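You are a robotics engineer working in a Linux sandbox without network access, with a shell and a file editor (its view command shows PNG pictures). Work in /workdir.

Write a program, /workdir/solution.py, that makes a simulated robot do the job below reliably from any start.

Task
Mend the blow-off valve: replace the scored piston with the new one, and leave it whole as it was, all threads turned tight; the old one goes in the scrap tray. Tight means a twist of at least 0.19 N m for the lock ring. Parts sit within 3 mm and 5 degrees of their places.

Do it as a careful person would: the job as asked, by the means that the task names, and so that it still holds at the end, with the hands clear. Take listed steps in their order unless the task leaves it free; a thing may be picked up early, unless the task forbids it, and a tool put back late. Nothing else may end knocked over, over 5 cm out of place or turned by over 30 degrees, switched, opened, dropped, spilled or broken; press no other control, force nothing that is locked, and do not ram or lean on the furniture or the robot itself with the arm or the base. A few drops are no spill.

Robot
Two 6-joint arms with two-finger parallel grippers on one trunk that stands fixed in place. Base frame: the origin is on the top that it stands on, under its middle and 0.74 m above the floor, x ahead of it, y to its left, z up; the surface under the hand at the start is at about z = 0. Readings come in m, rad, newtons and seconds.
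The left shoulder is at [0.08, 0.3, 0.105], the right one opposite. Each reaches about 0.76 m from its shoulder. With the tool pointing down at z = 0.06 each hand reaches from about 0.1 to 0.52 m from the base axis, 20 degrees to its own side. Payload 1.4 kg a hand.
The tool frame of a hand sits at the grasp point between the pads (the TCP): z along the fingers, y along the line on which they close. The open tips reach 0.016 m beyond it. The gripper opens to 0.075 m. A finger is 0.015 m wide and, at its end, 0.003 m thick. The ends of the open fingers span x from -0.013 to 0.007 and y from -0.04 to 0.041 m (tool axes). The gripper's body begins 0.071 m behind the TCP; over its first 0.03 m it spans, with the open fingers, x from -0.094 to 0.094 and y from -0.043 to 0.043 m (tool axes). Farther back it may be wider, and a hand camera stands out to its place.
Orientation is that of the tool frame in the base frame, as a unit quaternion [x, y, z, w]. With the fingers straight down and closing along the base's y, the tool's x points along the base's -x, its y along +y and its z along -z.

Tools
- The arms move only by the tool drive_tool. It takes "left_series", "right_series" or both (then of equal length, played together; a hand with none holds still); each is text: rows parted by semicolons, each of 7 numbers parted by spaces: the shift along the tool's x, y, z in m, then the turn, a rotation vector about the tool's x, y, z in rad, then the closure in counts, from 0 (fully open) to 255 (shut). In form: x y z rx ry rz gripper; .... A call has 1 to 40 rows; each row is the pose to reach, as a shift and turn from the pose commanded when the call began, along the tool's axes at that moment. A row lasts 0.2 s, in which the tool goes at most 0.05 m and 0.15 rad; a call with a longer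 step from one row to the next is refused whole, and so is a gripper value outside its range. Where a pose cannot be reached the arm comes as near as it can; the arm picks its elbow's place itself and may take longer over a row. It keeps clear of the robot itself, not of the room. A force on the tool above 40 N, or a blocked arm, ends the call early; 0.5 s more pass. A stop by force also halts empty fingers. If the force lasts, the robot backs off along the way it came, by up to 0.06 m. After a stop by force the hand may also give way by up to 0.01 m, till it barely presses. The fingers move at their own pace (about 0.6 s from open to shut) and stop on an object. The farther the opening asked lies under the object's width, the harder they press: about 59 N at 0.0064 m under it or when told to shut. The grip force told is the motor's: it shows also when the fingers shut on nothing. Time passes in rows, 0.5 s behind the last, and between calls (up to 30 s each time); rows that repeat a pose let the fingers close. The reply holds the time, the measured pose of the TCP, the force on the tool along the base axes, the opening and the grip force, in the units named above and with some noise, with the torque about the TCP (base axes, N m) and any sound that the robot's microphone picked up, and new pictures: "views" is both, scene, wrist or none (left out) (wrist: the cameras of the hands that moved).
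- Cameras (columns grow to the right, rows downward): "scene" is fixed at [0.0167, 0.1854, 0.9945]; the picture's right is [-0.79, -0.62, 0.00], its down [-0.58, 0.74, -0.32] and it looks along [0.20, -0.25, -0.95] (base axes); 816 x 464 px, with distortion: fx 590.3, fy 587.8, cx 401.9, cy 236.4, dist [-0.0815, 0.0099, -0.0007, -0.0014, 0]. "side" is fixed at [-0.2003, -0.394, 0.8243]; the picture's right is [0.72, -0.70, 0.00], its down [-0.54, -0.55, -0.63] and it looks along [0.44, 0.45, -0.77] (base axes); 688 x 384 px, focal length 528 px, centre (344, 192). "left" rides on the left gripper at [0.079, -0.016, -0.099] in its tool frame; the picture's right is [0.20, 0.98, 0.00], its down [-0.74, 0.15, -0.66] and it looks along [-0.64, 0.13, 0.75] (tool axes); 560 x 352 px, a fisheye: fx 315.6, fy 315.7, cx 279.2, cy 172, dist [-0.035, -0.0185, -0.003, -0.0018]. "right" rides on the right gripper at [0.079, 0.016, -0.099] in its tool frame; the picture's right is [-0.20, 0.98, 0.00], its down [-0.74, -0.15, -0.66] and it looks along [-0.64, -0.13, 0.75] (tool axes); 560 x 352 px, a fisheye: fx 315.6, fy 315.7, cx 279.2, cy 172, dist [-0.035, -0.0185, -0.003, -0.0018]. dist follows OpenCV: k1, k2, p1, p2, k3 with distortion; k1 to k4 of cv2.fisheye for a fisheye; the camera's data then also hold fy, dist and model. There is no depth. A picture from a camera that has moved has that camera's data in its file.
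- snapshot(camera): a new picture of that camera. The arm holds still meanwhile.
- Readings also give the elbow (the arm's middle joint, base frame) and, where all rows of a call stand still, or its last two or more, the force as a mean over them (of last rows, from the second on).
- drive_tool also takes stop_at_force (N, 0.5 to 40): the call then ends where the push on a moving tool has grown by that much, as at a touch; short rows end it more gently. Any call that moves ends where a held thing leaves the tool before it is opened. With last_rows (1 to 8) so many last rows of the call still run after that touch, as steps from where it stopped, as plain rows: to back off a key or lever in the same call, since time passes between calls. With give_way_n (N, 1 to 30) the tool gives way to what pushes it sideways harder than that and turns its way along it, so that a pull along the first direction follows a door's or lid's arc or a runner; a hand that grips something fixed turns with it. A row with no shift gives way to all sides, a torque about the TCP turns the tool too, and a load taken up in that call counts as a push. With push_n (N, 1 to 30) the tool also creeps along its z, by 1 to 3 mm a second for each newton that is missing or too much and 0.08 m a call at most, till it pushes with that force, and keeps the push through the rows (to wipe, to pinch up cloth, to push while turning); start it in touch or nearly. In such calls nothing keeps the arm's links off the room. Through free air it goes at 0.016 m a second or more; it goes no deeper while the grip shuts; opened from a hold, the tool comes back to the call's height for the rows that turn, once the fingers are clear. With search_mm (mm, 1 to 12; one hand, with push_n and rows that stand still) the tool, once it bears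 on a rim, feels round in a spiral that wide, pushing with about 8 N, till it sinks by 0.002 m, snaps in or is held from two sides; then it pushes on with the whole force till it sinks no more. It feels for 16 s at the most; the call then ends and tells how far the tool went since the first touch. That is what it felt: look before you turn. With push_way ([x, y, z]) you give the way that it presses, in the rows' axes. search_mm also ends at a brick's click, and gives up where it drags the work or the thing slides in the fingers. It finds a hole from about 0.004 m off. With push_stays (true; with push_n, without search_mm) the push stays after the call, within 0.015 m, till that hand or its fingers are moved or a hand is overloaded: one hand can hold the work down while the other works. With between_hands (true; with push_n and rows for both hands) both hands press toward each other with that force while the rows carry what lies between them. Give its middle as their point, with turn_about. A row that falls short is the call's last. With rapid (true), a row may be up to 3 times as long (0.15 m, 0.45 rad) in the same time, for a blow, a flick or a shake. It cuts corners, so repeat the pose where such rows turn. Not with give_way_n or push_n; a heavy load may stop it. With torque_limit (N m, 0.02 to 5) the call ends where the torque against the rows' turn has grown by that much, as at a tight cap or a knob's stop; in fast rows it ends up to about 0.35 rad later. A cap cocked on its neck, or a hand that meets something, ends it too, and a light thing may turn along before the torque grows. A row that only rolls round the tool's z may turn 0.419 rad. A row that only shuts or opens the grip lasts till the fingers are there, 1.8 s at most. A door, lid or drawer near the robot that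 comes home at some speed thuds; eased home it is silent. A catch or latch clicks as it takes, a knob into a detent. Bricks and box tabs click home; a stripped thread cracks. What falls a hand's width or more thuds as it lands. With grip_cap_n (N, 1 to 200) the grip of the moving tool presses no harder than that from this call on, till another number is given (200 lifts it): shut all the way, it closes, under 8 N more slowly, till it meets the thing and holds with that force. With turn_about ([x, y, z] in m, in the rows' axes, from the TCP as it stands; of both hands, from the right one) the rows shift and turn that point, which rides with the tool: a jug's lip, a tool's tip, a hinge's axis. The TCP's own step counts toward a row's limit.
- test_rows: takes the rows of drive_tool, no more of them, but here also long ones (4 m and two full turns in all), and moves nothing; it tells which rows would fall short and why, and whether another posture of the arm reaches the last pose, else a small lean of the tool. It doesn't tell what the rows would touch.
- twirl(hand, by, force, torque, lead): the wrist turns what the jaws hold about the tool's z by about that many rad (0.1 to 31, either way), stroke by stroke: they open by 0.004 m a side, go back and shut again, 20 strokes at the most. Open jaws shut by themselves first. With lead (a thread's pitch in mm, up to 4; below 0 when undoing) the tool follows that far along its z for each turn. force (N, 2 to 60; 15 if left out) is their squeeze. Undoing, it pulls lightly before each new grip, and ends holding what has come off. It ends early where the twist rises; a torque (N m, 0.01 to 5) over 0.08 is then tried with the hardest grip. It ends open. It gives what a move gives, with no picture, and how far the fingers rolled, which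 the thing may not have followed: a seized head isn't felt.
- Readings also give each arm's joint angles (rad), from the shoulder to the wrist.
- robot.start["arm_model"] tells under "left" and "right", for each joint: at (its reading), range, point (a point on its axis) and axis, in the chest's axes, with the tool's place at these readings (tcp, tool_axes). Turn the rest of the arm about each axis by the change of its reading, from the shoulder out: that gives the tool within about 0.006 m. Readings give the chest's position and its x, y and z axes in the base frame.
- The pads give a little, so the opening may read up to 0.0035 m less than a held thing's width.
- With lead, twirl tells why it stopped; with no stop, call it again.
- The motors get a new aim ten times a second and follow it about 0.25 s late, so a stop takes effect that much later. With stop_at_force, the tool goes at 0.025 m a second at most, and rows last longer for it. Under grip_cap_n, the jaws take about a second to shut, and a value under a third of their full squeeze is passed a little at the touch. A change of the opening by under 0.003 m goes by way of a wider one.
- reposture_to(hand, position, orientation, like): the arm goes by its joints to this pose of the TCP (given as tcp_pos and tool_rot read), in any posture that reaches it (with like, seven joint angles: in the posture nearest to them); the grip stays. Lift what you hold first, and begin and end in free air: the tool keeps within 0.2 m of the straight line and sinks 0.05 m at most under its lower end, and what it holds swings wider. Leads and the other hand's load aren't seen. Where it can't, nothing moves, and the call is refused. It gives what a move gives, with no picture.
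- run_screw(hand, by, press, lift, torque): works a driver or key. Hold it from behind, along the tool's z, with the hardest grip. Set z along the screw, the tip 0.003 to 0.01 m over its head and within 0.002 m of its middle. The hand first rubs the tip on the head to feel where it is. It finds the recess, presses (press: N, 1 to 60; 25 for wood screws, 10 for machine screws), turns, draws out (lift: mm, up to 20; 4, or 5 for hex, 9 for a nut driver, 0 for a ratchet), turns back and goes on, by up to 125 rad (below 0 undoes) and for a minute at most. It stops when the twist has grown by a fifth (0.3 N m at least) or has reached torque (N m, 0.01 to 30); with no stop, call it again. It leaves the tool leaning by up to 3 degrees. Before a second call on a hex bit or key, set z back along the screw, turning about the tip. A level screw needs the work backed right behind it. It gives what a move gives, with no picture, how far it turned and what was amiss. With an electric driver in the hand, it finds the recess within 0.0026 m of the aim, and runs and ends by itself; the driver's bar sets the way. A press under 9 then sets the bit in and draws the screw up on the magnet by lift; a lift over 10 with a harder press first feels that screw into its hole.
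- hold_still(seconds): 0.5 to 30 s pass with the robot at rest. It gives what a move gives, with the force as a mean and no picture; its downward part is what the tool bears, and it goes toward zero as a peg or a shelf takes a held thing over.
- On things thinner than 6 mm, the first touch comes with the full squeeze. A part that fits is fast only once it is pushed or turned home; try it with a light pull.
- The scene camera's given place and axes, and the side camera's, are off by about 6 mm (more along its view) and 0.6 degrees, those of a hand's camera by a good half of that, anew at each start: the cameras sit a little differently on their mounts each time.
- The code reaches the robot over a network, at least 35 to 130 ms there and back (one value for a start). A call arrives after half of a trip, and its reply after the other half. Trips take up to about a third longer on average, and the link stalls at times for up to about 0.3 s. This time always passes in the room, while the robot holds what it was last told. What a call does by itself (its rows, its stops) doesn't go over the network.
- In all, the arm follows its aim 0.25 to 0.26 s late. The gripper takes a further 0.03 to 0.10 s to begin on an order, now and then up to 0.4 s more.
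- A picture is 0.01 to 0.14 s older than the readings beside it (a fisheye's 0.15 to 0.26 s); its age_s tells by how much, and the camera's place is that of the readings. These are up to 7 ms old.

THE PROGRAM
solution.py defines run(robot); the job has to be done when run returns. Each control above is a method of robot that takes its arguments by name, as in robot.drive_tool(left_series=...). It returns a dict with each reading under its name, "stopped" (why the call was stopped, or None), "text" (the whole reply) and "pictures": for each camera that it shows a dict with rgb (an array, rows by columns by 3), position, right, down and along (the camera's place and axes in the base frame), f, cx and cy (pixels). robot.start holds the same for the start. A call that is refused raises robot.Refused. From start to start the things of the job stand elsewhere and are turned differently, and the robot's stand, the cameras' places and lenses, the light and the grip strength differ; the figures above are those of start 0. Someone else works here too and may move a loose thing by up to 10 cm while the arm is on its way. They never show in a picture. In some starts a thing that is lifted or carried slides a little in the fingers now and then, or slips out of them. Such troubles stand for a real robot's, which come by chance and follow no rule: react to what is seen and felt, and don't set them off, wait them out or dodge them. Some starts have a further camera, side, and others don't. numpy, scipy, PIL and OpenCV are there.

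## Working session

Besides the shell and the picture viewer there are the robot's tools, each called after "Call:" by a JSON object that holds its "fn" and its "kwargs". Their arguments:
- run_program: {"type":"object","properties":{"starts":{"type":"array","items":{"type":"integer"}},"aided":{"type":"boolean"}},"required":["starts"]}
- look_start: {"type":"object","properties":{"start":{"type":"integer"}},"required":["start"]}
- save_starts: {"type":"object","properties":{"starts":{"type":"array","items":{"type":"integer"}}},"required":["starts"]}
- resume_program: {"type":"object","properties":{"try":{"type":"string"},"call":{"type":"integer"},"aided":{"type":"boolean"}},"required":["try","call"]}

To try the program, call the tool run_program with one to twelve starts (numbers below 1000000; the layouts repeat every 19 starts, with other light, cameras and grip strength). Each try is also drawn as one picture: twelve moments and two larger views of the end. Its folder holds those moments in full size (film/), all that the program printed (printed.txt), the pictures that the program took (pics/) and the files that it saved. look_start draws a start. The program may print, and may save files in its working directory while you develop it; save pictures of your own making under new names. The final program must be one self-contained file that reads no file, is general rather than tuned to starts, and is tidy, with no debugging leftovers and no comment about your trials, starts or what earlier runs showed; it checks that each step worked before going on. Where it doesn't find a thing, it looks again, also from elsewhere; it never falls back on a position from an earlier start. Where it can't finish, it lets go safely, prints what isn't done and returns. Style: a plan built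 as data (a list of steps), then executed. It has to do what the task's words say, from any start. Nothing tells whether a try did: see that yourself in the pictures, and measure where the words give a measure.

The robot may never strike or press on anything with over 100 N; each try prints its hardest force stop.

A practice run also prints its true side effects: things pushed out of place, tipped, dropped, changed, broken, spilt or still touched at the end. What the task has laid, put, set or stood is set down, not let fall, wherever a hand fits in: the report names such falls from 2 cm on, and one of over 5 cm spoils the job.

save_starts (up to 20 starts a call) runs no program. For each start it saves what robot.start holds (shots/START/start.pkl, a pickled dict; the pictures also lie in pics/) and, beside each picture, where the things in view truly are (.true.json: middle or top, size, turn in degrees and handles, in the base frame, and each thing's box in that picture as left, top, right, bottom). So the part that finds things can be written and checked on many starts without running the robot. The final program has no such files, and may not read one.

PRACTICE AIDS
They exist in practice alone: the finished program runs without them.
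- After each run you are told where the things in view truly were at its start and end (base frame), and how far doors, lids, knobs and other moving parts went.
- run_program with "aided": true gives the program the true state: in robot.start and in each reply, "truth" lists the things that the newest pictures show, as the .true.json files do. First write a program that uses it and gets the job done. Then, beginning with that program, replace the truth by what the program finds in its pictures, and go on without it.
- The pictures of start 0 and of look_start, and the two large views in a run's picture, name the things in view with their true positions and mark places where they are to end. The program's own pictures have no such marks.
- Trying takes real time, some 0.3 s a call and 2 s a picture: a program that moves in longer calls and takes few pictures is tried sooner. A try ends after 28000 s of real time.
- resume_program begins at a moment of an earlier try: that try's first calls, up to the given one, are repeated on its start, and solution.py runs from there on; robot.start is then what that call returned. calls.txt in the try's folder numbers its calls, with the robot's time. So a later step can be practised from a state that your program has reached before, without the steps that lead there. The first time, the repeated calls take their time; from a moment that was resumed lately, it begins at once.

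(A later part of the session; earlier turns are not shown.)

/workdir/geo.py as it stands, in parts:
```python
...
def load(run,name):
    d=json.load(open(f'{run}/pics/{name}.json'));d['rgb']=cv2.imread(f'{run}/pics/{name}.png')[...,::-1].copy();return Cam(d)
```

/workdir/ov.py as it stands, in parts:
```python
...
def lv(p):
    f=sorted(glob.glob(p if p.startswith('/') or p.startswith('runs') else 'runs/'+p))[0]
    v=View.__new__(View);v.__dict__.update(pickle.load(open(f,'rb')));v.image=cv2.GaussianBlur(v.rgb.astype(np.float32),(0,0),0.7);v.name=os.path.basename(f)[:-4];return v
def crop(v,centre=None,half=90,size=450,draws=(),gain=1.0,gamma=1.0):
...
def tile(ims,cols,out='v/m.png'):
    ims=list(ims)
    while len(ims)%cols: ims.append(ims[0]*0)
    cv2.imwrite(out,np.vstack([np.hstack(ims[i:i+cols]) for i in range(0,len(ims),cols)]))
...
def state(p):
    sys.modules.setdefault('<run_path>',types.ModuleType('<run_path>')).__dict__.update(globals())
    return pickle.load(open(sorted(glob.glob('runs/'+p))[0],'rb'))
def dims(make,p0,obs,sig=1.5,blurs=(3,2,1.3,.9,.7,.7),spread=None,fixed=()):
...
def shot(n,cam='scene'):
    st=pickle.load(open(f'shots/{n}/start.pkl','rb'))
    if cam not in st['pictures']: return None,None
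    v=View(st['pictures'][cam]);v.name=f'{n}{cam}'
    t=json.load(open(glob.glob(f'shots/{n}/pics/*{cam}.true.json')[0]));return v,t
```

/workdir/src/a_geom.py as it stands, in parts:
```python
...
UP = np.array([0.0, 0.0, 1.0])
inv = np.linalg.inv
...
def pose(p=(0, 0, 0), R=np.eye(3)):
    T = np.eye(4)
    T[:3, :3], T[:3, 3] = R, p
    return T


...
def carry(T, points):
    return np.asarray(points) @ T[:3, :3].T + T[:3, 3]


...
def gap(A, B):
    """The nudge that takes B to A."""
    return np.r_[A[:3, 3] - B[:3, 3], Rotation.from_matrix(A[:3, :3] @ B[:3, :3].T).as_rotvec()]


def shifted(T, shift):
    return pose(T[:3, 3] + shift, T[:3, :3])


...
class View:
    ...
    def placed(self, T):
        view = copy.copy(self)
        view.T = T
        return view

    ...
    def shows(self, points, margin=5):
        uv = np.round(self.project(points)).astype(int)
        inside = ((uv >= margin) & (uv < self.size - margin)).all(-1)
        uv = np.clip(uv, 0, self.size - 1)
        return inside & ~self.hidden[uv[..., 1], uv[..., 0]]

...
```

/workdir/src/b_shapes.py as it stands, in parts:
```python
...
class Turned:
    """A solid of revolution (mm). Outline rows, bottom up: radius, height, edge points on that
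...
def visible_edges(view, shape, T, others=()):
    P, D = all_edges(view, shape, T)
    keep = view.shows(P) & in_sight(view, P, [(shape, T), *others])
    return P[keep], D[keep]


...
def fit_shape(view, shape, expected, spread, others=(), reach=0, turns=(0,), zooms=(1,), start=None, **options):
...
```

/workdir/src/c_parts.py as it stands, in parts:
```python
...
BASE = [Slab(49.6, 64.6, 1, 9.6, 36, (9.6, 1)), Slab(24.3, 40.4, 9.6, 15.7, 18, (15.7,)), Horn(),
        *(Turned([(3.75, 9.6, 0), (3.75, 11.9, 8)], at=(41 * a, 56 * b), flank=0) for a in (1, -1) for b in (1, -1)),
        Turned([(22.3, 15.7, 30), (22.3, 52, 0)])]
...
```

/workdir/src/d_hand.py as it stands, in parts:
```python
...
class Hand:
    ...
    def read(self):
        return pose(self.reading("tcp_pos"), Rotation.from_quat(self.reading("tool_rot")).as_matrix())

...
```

View /workdir/v/m.png

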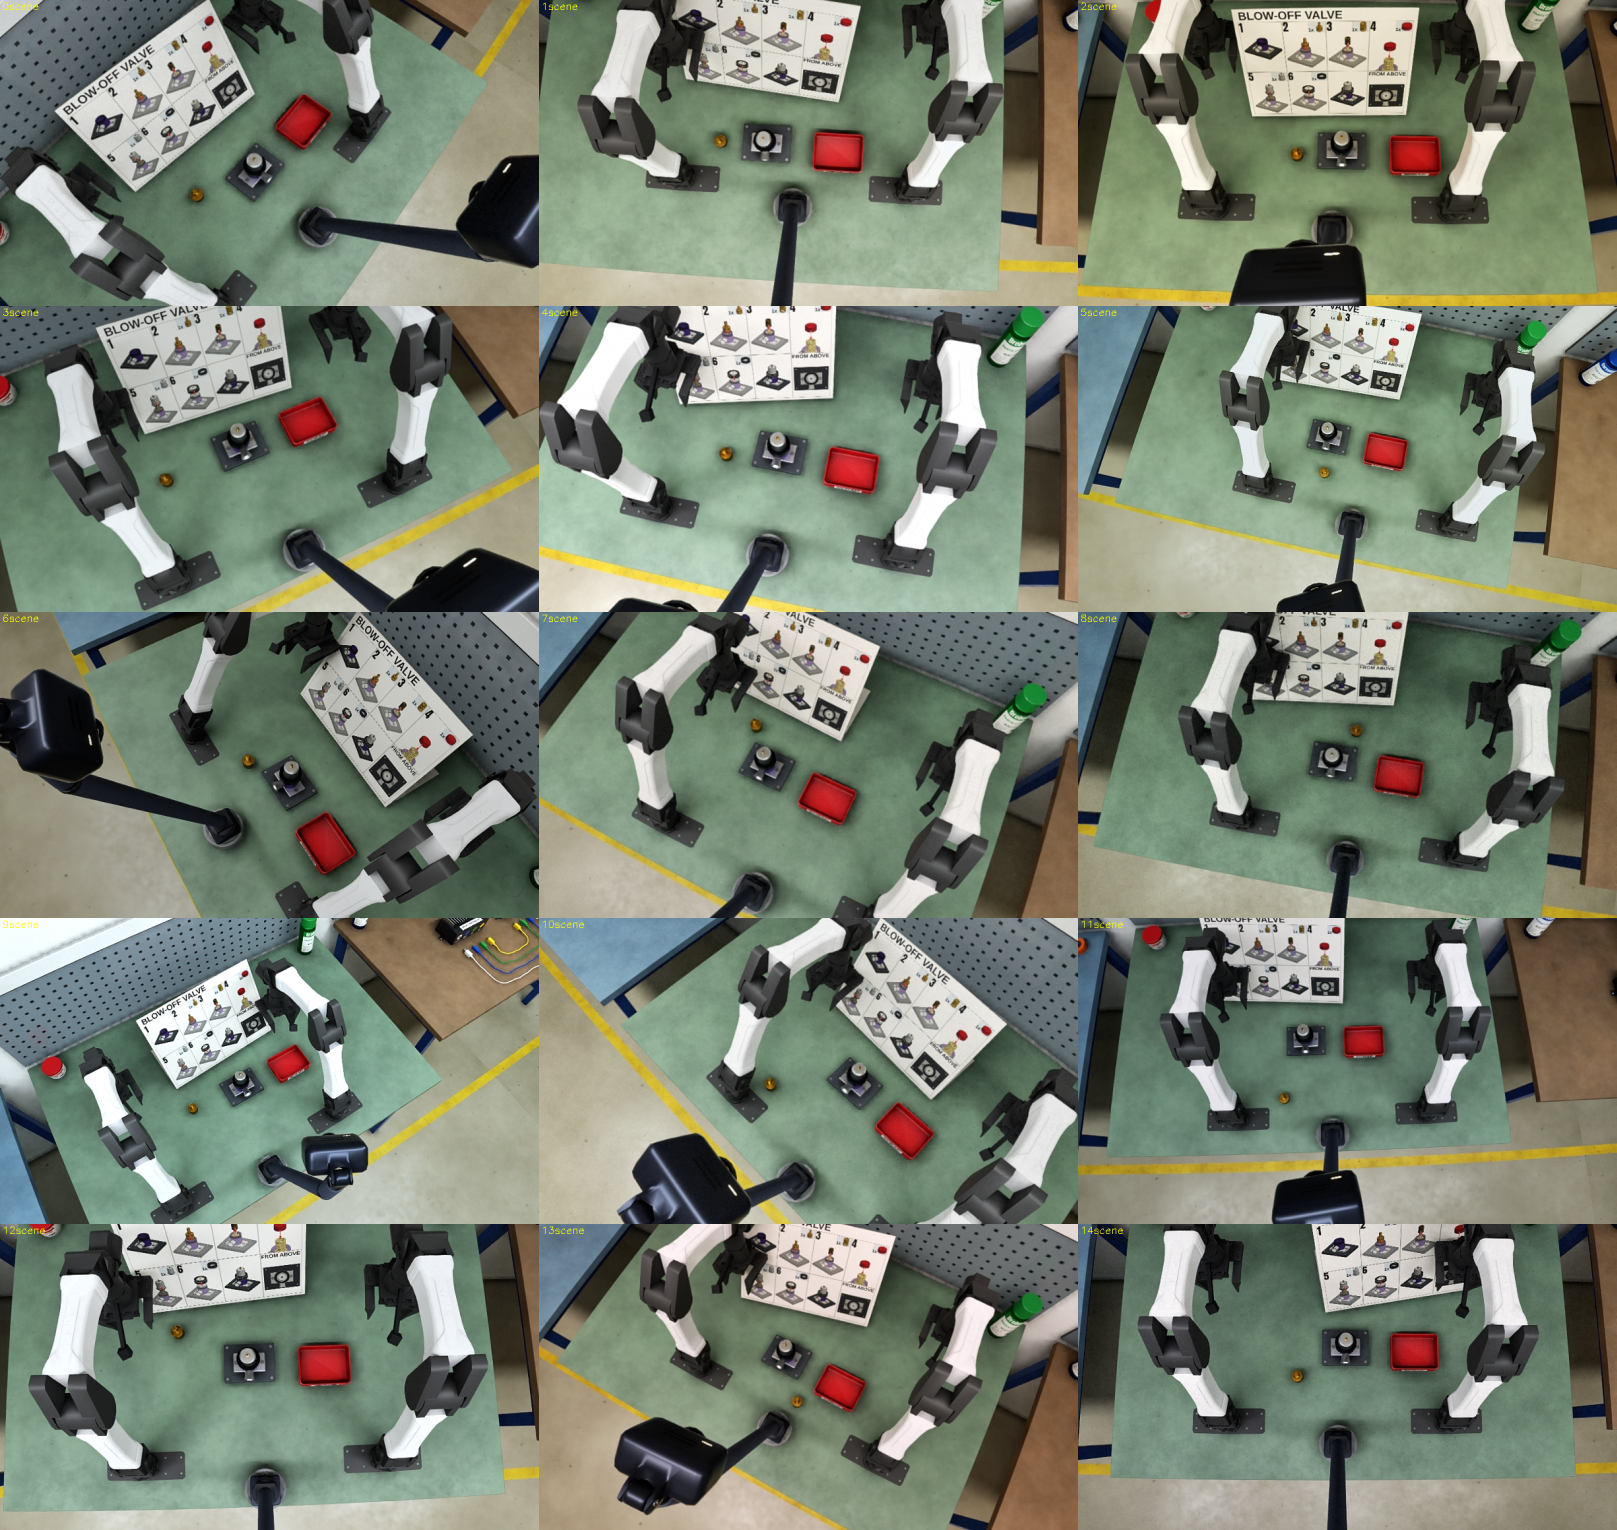

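```bash
cd /workdir && python3 - <<'EOF'
exec(open('ov.py').read())
import itertools
def boxpts(lo,hi):
    P=[]
    C=list(itertools.product(*zip(lo,hi)))
    for a in C:
        for b in C:
            if sum(x!=y for x,y in zip(a,b))==1 and a<b: P.append(np.linspace(a,b,14))
    return np.vstack(P)
ims=[]
for n in range(19):
    st=pickle.load(open(f'shots/{n}/start.pkl','rb'))
    if 'side' not in st['pictures']: continue
    v,_=shot(n,'side')
    for s in 'left','right':
        T=pose(st[s+'_tcp_pos'],Rotation.from_quat(st[s+'_tool_rot']).as_matrix())
        if v.shows(carry(T,[[0,0,0],[0,0,-.12]]),20).all():
            ims.append(crop(v,carry(T,[0,0,-.07]),95,400,[(carry(T,boxpts([-.094,-.094,-.15],[.0,.094,-.071])),(0,255,0)),(carry(T,[[0,0,0],[.079,0,-.099],[0,.0375,.016],[0,-.0375,.016]]),(0,0,255))],gamma=.55))
print(len(ims));tile(ims[:12],4)
for n in range(19):
    v,t=shot(n);d={x['name']:x for x in t['things']};print(n,v.eye,v.size,v.focal,d['lock ring']['centre'][:2],d['new piston']['centre'][:2],d['scrap tray']['yaw'],d['leaflet']['centre'],d['leaflet']['size'],d['leaflet']['yaw'])
EOF
```

```text
36
0 [0.02 0.19 0.99] [816 464] [590.3 587.8] [0.215, -0.02] [0.289, 0.124] -90.0 [0.487, -0.004, 0.133] [0.42, 0.193, 0.265] -99.0
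1 [ 0.05 -0.02  1.04] [816 464] [590.3 587.8] [0.165, 0.08] [0.161, 0.202] -90.0 [0.405, 0.095, 0.133] [0.42, 0.193, 0.265] -95.0
2 [-0.1  -0.03  0.99] [816 464] [590.3 587.8] [0.215, -0.02] [0.199, 0.097] -90.0 [0.412, 0.019, 0.133] [0.42, 0.193, 0.265] -89.0
3 [-0.04  0.13  0.94] [816 464] [579.3 576.8] [0.315, 0.03] [0.3, 0.238] -90.0 [0.529, 0.032, 0.133] [0.42, 0.193, 0.265] -94.0
4 [-0.04 -0.08  0.97] [816 464] [590.3 587.8] [0.265, 0.03] [0.23, 0.165] -90.0 [0.492, 0.149, 0.133] [0.42, 0.193, 0.265] -76.0
5 [-0.01  0.02  1.06] [816 464] [503.3 501.1] [0.265, 0.13] [0.143, 0.118] -90.0 [0.531, 0.139, 0.133] [0.42, 0.193, 0.265] -88.0
6 [-0.04 -0.28  0.98] [816 464] [590.3 587.8] [0.215, 0.03] [0.149, 0.136] -90.0 [0.494, 0.047, 0.133] [0.42, 0.193, 0.265] -90.0
7 [ 0.02 -0.13  1.02] [816 464] [590.3 587.8] [0.315, 0.13] [0.408, 0.214] -90.0 [0.585, 0.181, 0.133] [0.42, 0.193, 0.265] -94.0
8 [0.09 0.   1.03] [816 464] [551.  548.6] [0.265, 0.08] [0.363, 0.029] -90.0 [0.532, 0.154, 0.133] [0.42, 0.193, 0.265] -83.0
9 [-0.19  0.16  1.29] [816 464] [590.3 587.8] [0.315, -0.07] [0.328, 0.117] -90.0 [0.541, -0.071, 0.133] [0.42, 0.193, 0.265] -86.0
10 [-0.07 -0.1   1.02] [816 464] [590.3 587.8] [0.315, 0.08] [0.14, 0.243] -90.0 [0.544, 0.092, 0.133] [0.42, 0.193, 0.265] -95.0
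11 [-0.06 -0.02  1.08] [816 464] [512.3 510. ] [0.315, 0.08] [0.12, 0.151] -90.0 [0.556, 0.156, 0.133] [0.42, 0.193, 0.265] -94.0
12 [ 0.15 -0.01  0.99] [816 464] [581.6 579.1] [0.315, 0.03] [0.401, 0.213] -90.0 [0.573, 0.096, 0.133] [0.42, 0.193, 0.265] -85.0
13 [-0.06 -0.12  1.03] [816 464] [526.1 523.8] [0.215, 0.08] [0.102, -0.018] -90.0 [0.469, 0.131, 0.133] [0.42, 0.193, 0.265] -76.0
14 [ 0.05 -0.01  1.07] [816 464] [590.3 587.8] [0.265, -0.02] [0.182, 0.112] -90.0 [0.498, -0.154, 0.133] [0.42, 0.193, 0.265] -80.0
15 [-0.03  0.09  1.01] [816 464] [546.1 543.7] [0.215, 0.08] [0.158, 0.195] -90.0 [0.478, 0.054, 0.133] [0.42, 0.193, 0.265] -106.0
16 [ 0.05 -0.02  1.  ] [816 464] [590.3 587.8] [0.315, -0.07] [0.333, 0.179] -90.0 [0.56, -0.151, 0.133] [0.42, 0.193, 0.265] -101.0
17 [-0.09  0.07  0.96] [816 464] [579.4 576.9] [0.315, 0.08] [0.22, 0.021] -90.0 [0.58, 0.058, 0.133] [0.42, 0.193, 0.265] -93.0
18 [-0.06 -0.2   0.98] [816 464] [590.3 587.8] [0.215, 0.13] [0.261, 0.246] -90.0 [0.461, 0.195, 0.133] [0.42, 0.193, 0.265] -80.0
```

View /workdir/v/m.png

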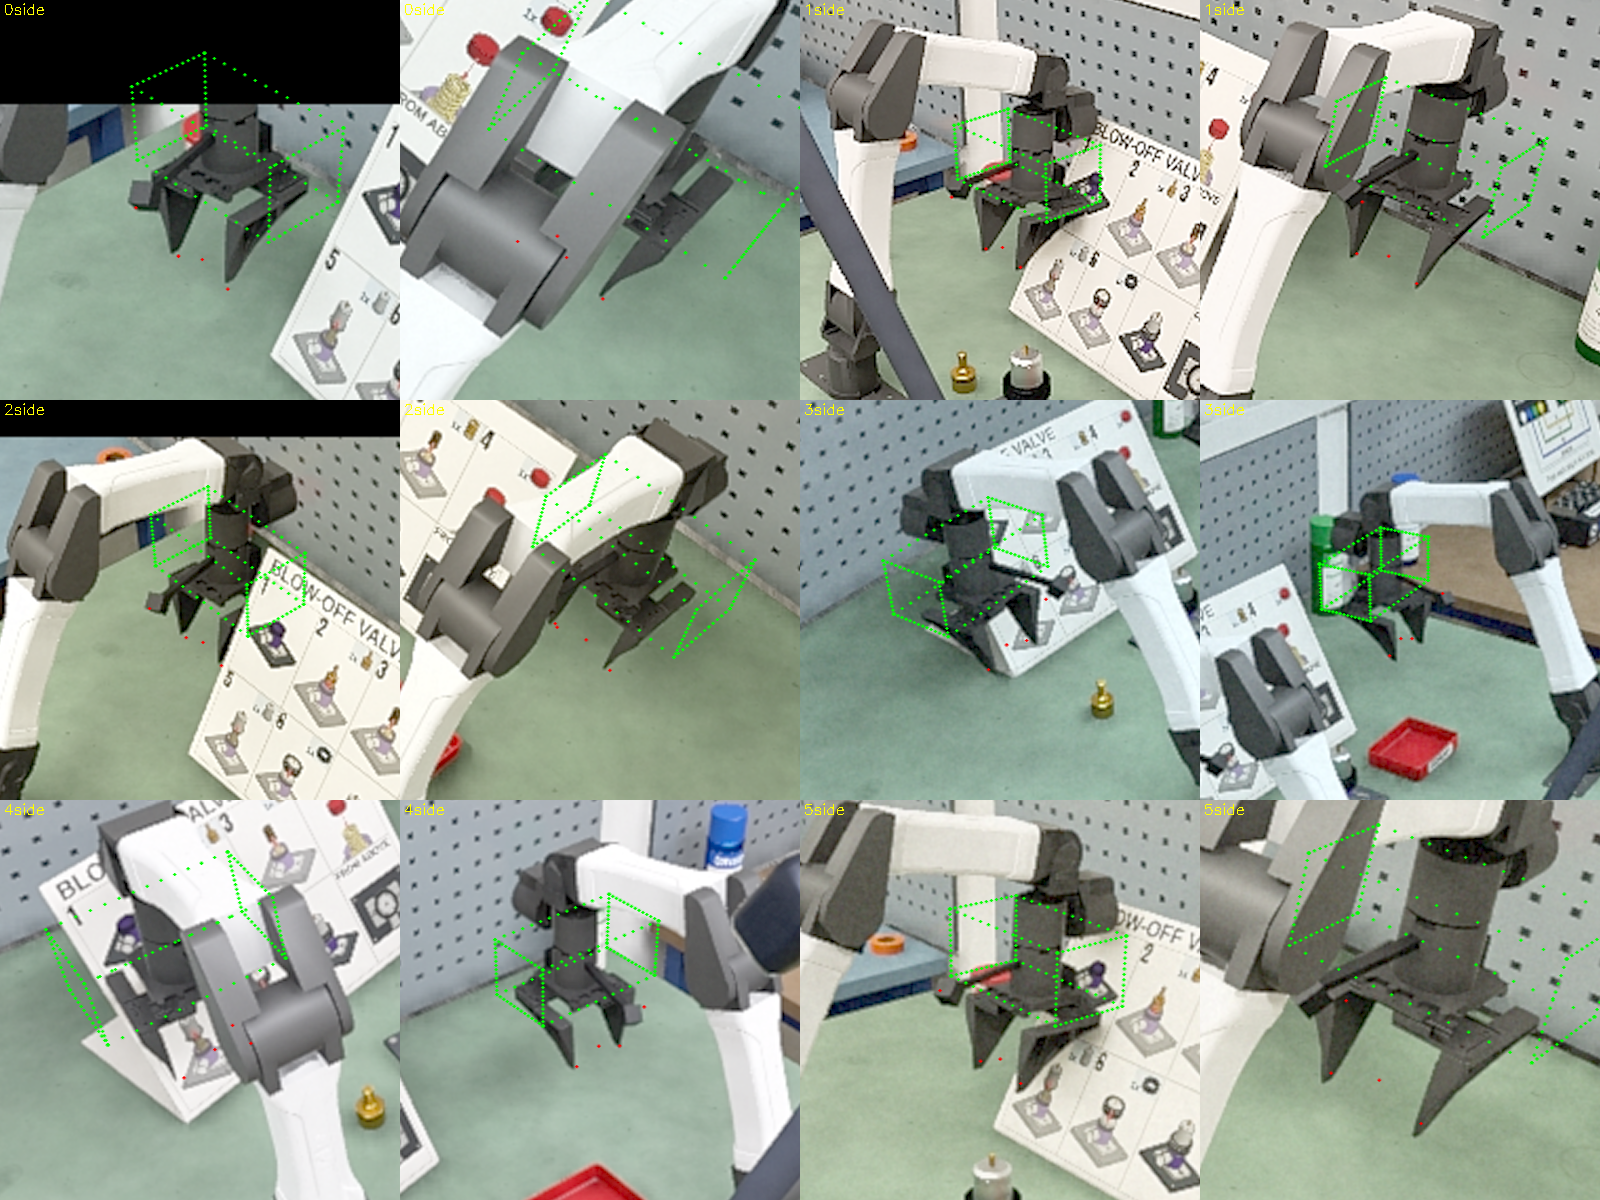

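```bash
cd /workdir && ls runs/007_start0/views; grep -n "truth" runs/007_start0/out.txt | cut -c1-400 | head -5; python3 - <<'EOF'
exec(open('ov.py').read())
L,(h,o,V)=state('008*/state_271.pkl');v=V[:3,3]
G=lambda n:lv('008*/views/%04d*'%n)
def dome(rf,zf,zl,rb): return [Turned([(18.5,0,0),(18.5,zl,0),(rf,zl,0),(rf,zf,40),(rb,zf,30),(18.5,47.6,36),(15.1,51.1,30),(2.9,51.1,0),(2.9,63,0)])]
D=pose([.324,-.323,0]);obs=[]
for n in (151,155,157,159):
    w=G(n);T,q,_=fit_shape(w,dome(22.3,9,6,18.5),D,[.01,.01,.004,.02,.02,.001],reach=40);print(q,gap(T,D)*1e3);obs.append((w,T,[],[.003]*3+[.01]*2+[.001]))
sh,Ts=dims(dome,dict(rf=22.3,zf=9,zl=6,rb=18.5),obs,fixed=('zl','rb'))
ims=[crop(o[0],T[:3,3]+.03*UP,85,400,[(visible_edges(o[0],sh,T)[0],(0,255,0))],gamma=.7) for o,T in zip(obs,Ts)]
for f in sorted(glob.glob('runs/007*/views/*ring*'))[:8]:
    w=lv(f);ims.append(crop(w,[275,150],110,400,gamma=.45))
tile(ims,4)
EOF
```

```text
0099_ringheld.pkl
0101_ringheld.pkl
0104_ringair.pkl
0107_ringair.pkl
0109_ringdown.pkl
0112_ringtable.pkl
0114_ringtable.pkl
0117_dome.pkl
0119_dome.pkl
0121_dome.pkl
0123_dome.pkl
0125_dome.pkl
0131_dome.pkl
0134_dome.pkl
0137_domeheld.pkl
0140_domeheld.pkl
0143_domeheld.pkl
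5:      truth [('new piston', [0.289, 0.124, 0.027], 101.0, 0), ('valve dome', [0.216, -0.02, 0.088], -90.0, 0), ('lock ring', [0.217, -0.021, 0.141], -51.0, 1)]
8:      truth [('new piston', [0.289, 0.124, 0.027], 101.0, 0), ('valve dome', [0.216, -0.02, 0.088], -90.0, 0), ('lock ring', [0.222, -0.366, 0.01], -169.0, 0)]
21:      truth [('new piston', [0.289, 0.124, 0.027], 101.0, 0), ('piston spring', [0.215, -0.02, 0.072], -90.0, 0), ('valve dome', [0.215, -0.019, 0.102], -90.0, 1), ('lock ring', [0.222, -0.366, 0.01], -169.0, 0), ('scored piston', [0.215, -0.02, 0.057], -90.0, 0)]
24:      truth [('new piston', [0.289, 0.124, 0.027], 101.0, 0), ('piston spring', [0.215, -0.02, 0.072], -90.0, 0), ('spring seat', [0.215, -0.019, 0.093], -90.0, 0), ('valve dome', [0.214, -0.019, 0.122], -90.0, 1), ('lock ring', [0.222, -0.366, 0.01], -169.0, 0), ('scored piston', [0.215, -0.02, 0.057], -90.0, 0)]
27:      truth [('new piston', [0.289, 0.124, 0.027], 101.0, 0), ('piston spring', [0.215, -0.02, 0.072], -90.0, 0), ('spring seat', [0.215, -0.019, 0.093], -90.0, 0), ('valve dome', [0.213, -0.021, 0.148], -90.0, 1), ('lock ring', [0.222, -0.366, 0.01], -169.0, 0), ('scored piston', [0.215, -0.02, 0.057], -90.0, 0)]
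0.723177701653217 [-5.19 -6.85  9.12 -8.4  33.16 -0.03]
0.733907928485726 [ -5.5   -1.61  -1.93 -35.21  23.     0.02]
0.6736890547678647 [ -4.7   -2.26  -2.21 -35.17  24.64   0.05]
0.7519209710529228 [ -5.53  -2.2   -3.41 -39.15  28.35   0.04]
{'rf': '22.85±0.10', 'zf': '9.21±0.30', 'zl': '6.00±0.00', 'rb': '18.50±0.00'} [0.76 0.74 0.7  0.76]
```

View /workdir/v/m.png

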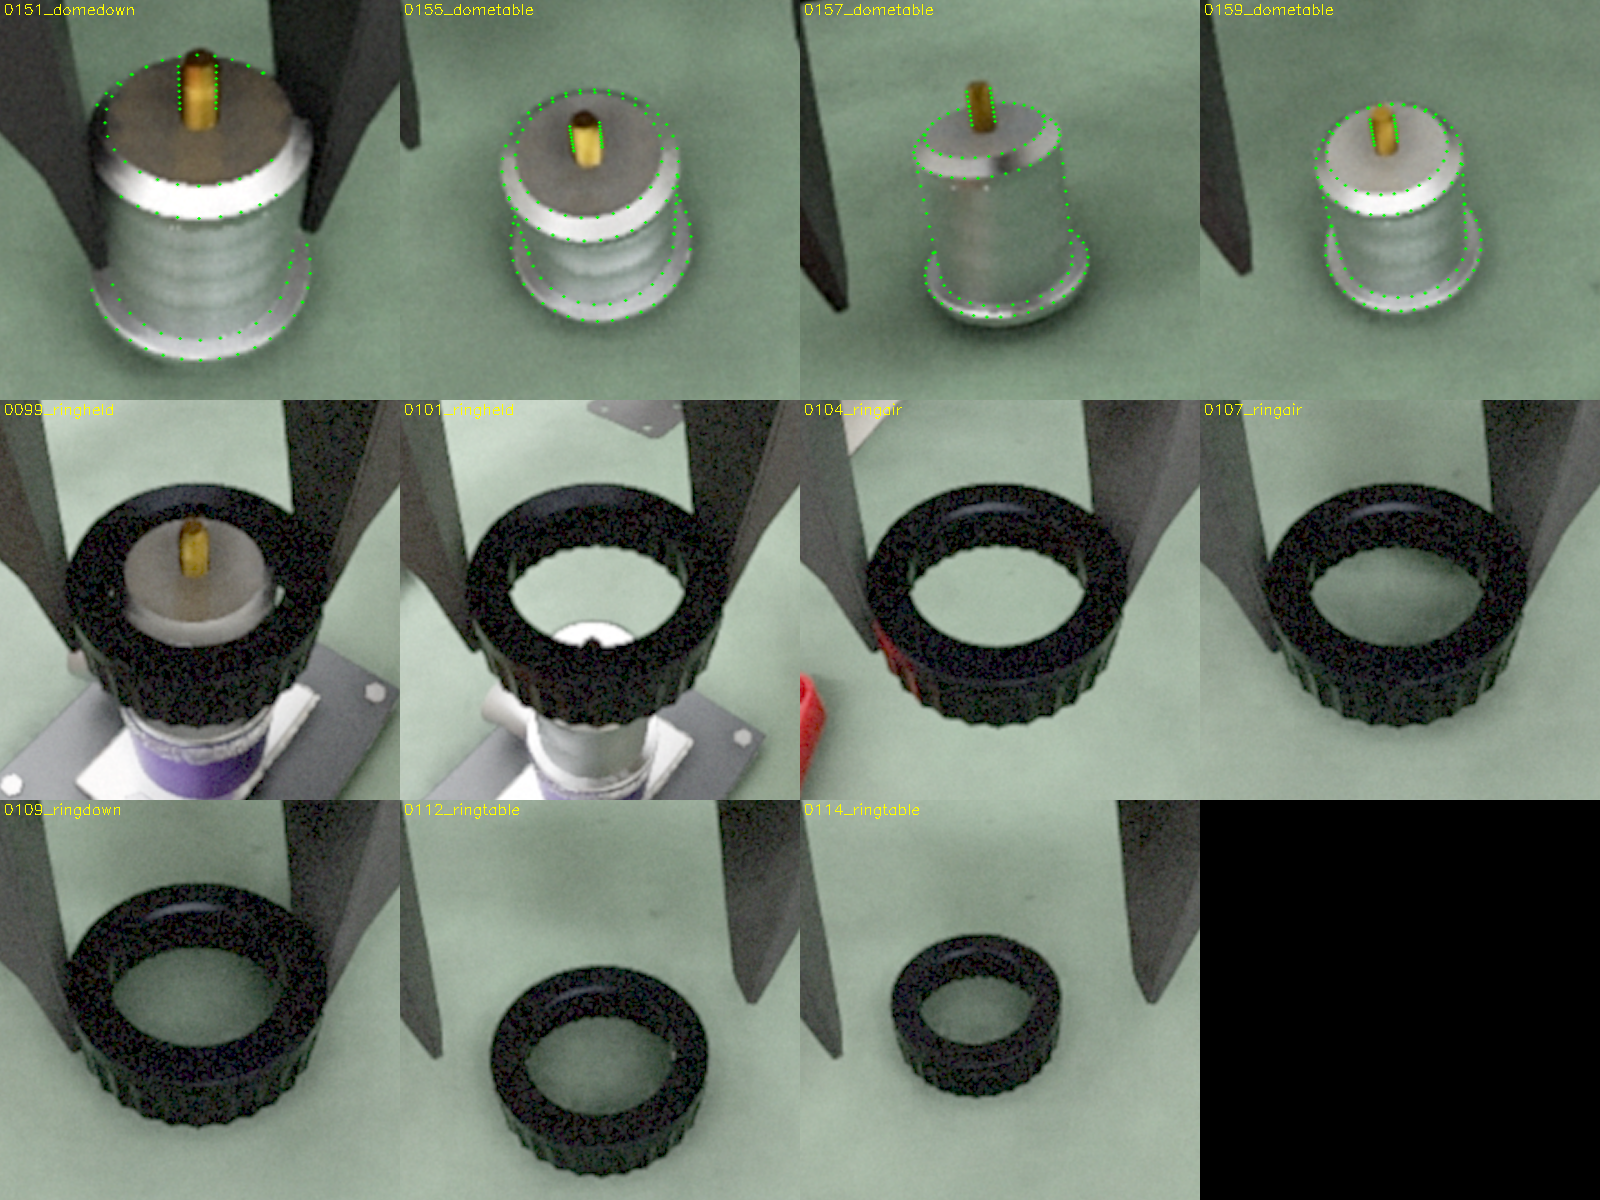

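```bash
cd /workdir && python3 - <<'EOF'
exec(open('ov.py').read())
L,(h,o,V)=state('008*/state_271.pkl');v=V[:3,3]
G=lambda n:lv('007*/views/%04d*'%n)
body=BASE[:-1]+[Turned([(22.3,15.7,30),(22.3,49.4,30),(22.8,61.5,40)],bore=19.2,marks=[(19.2,61.5,40)])]
def refix(w,others):
    T,q,H=fit_shape(w,body,V,[.003]*3+[.01]*3,others);return w.placed(V@inv(T)@w.T)
def dome(rf,zf,rb,zb,r1,z1,r2,z2,rn): return [Turned([(18.5,0,0),(18.5,6,0),(rf,6,0),(rf,zf,40),(rb,zb,30),(r1,z1,36),(r2,z2,30),(rn,z2,0),(rn,63,0)])]
p0=dict(rf=22.5,zf=9,rb=18.5,zb=9.5,r1=18.5,z1=47.6,r2=15.1,z2=51.1,rn=2.9)
D=shifted(V,.056*UP)
vs=[refix(G(n),[(dome(**p0),D)]) for n in (117,119,121,123,125,131,134)]
sh,Ts=dims(dome,p0,[(w,D,[],[.0005,.0005,.00001,.003,.003,.001]) for w in vs],sig=.7)
print([gap(T,D)[:5]*1e3 for T in Ts])
ims=[crop(w,T[:3,3]+.03*UP,85,400,[(visible_edges(w,sh,T)[0],(0,255,0))],gamma=.7) for w,T in list(zip(vs,Ts))[2:6]]
def ring(r,top,bot,lip,th): return [Turned([(r,bot,48),(r,top,48)],bore=lip,marks=[(lip,top,36),(th,bot,36)])]
def ring(r,top,bot,lip,th): return [Turned([(r,bot,48),(r,top,48)],bore=th,marks=[(th,bot,36)]),Turned([(r,top-4,0),(r,top,0)],bore=lip,marks=[(lip,top,36)])]
p0=dict(r=28.5,top=19.5,bot=.5,lip=19.5,th=23)
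obs=[]
for n in (101,104,107,109):
    w=G(n).placed(h.mount);E=pose([0,0,.019],np.diag([1,-1,-1.]))
    T,q,_=fit_shape(w,ring(**p0),E,[.003,.001,.003,.01,.03,.001],reach=10);print(q,gap(T,E)*1e3);obs.append((w,T,[],[.003,.001,.003,.01,.03,.001]))
for n in (112,114):
    w=G(n);E=pose([.222,-.366,0])
    T,q,_=fit_shape(w,ring(**p0),E,[.01,.01,.003,.03,.03,.001],reach=30);print(q,gap(T,E)*1e3);obs.append((w,T,[],[.003,.003,.003,.03,.03,.001]))
sh,Ts=dims(ring,p0,obs,fixed=('r','bot'));print([gap(T,pose([0,0,.019],np.diag([1,-1,-1.])))[:5]*1e3 for T in Ts[:4]])
ims+=[crop(o[0],carry(T,[0,0,.01]),85,400,[(visible_edges(o[0],sh,T)[0],(0,255,0))],gamma=.5) for o,T in list(zip(obs,Ts))[2:]]
tile(ims,4)
EOF
```

```text
{'rf': '22.76±0.07', 'zf': '9.30±0.21', 'rb': '18.35±0.10', 'zb': '9.15±0.27', 'r1': '18.48±0.05', 'z1': '48.76±0.17', 'r2': '14.92±0.06', 'z2': '52.06±0.17', 'rn': '3.06±0.06'} [0.73 0.69 0.68 0.68 0.75 0.76 0.7 ]
[array([ 0.55,  0.17, -0.  , -0.  ,  0.03]), array([-0.  ,  0.22, -0.  ,  0.46, -2.23]), array([-0.28, -0.94, -0.  ,  0.87, -1.46]), array([ 0.5 , -0.09, -0.  , -1.48, -1.56]), array([ 0.64,  0.69,  0.  , -4.22, -0.44]), array([ 1.07,  0.36,  0.  , -0.88,  3.51]), array([ 0.94,  0.62,  0.  , -1.15,  3.23])]
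0.672164787097397 [ 1.05 -0.24 -1.02 10.52 -5.83 -0.02]
0.7069549797526278 [ 0.78 -0.29 -0.58 11.42 -5.78 -0.02]
0.703866867856906 [ 1.1  -0.2  -1.    6.37 -0.71 -0.01]
0.6884960670000896 [ 1.25 -0.23 -1.12  8.18  1.26 -0.01]
0.7345043169948949 [ -4.12  -5.52   0.3  -35.49  18.25   0.  ]
0.7549649448197986 [ -4.68  -7.18  -0.76 -27.98  15.82  -0.05]
{'r': '28.50±0.00', 'top': '18.42±0.21', 'bot': '0.50±0.00', 'lip': '19.08±0.05', 'th': '22.95±0.15'} [0.71 0.75 0.73 0.73 0.77 0.78]
[array([ 1.74, -0.03, -2.45, 12.61,  1.38]), array([ 1.69, -0.06, -2.37, 12.89,  4.96]), array([ 1.83,  0.03, -2.45,  8.29,  8.38]), array([ 2.01, -0.02, -2.65, 11.9 , 12.69])]
```

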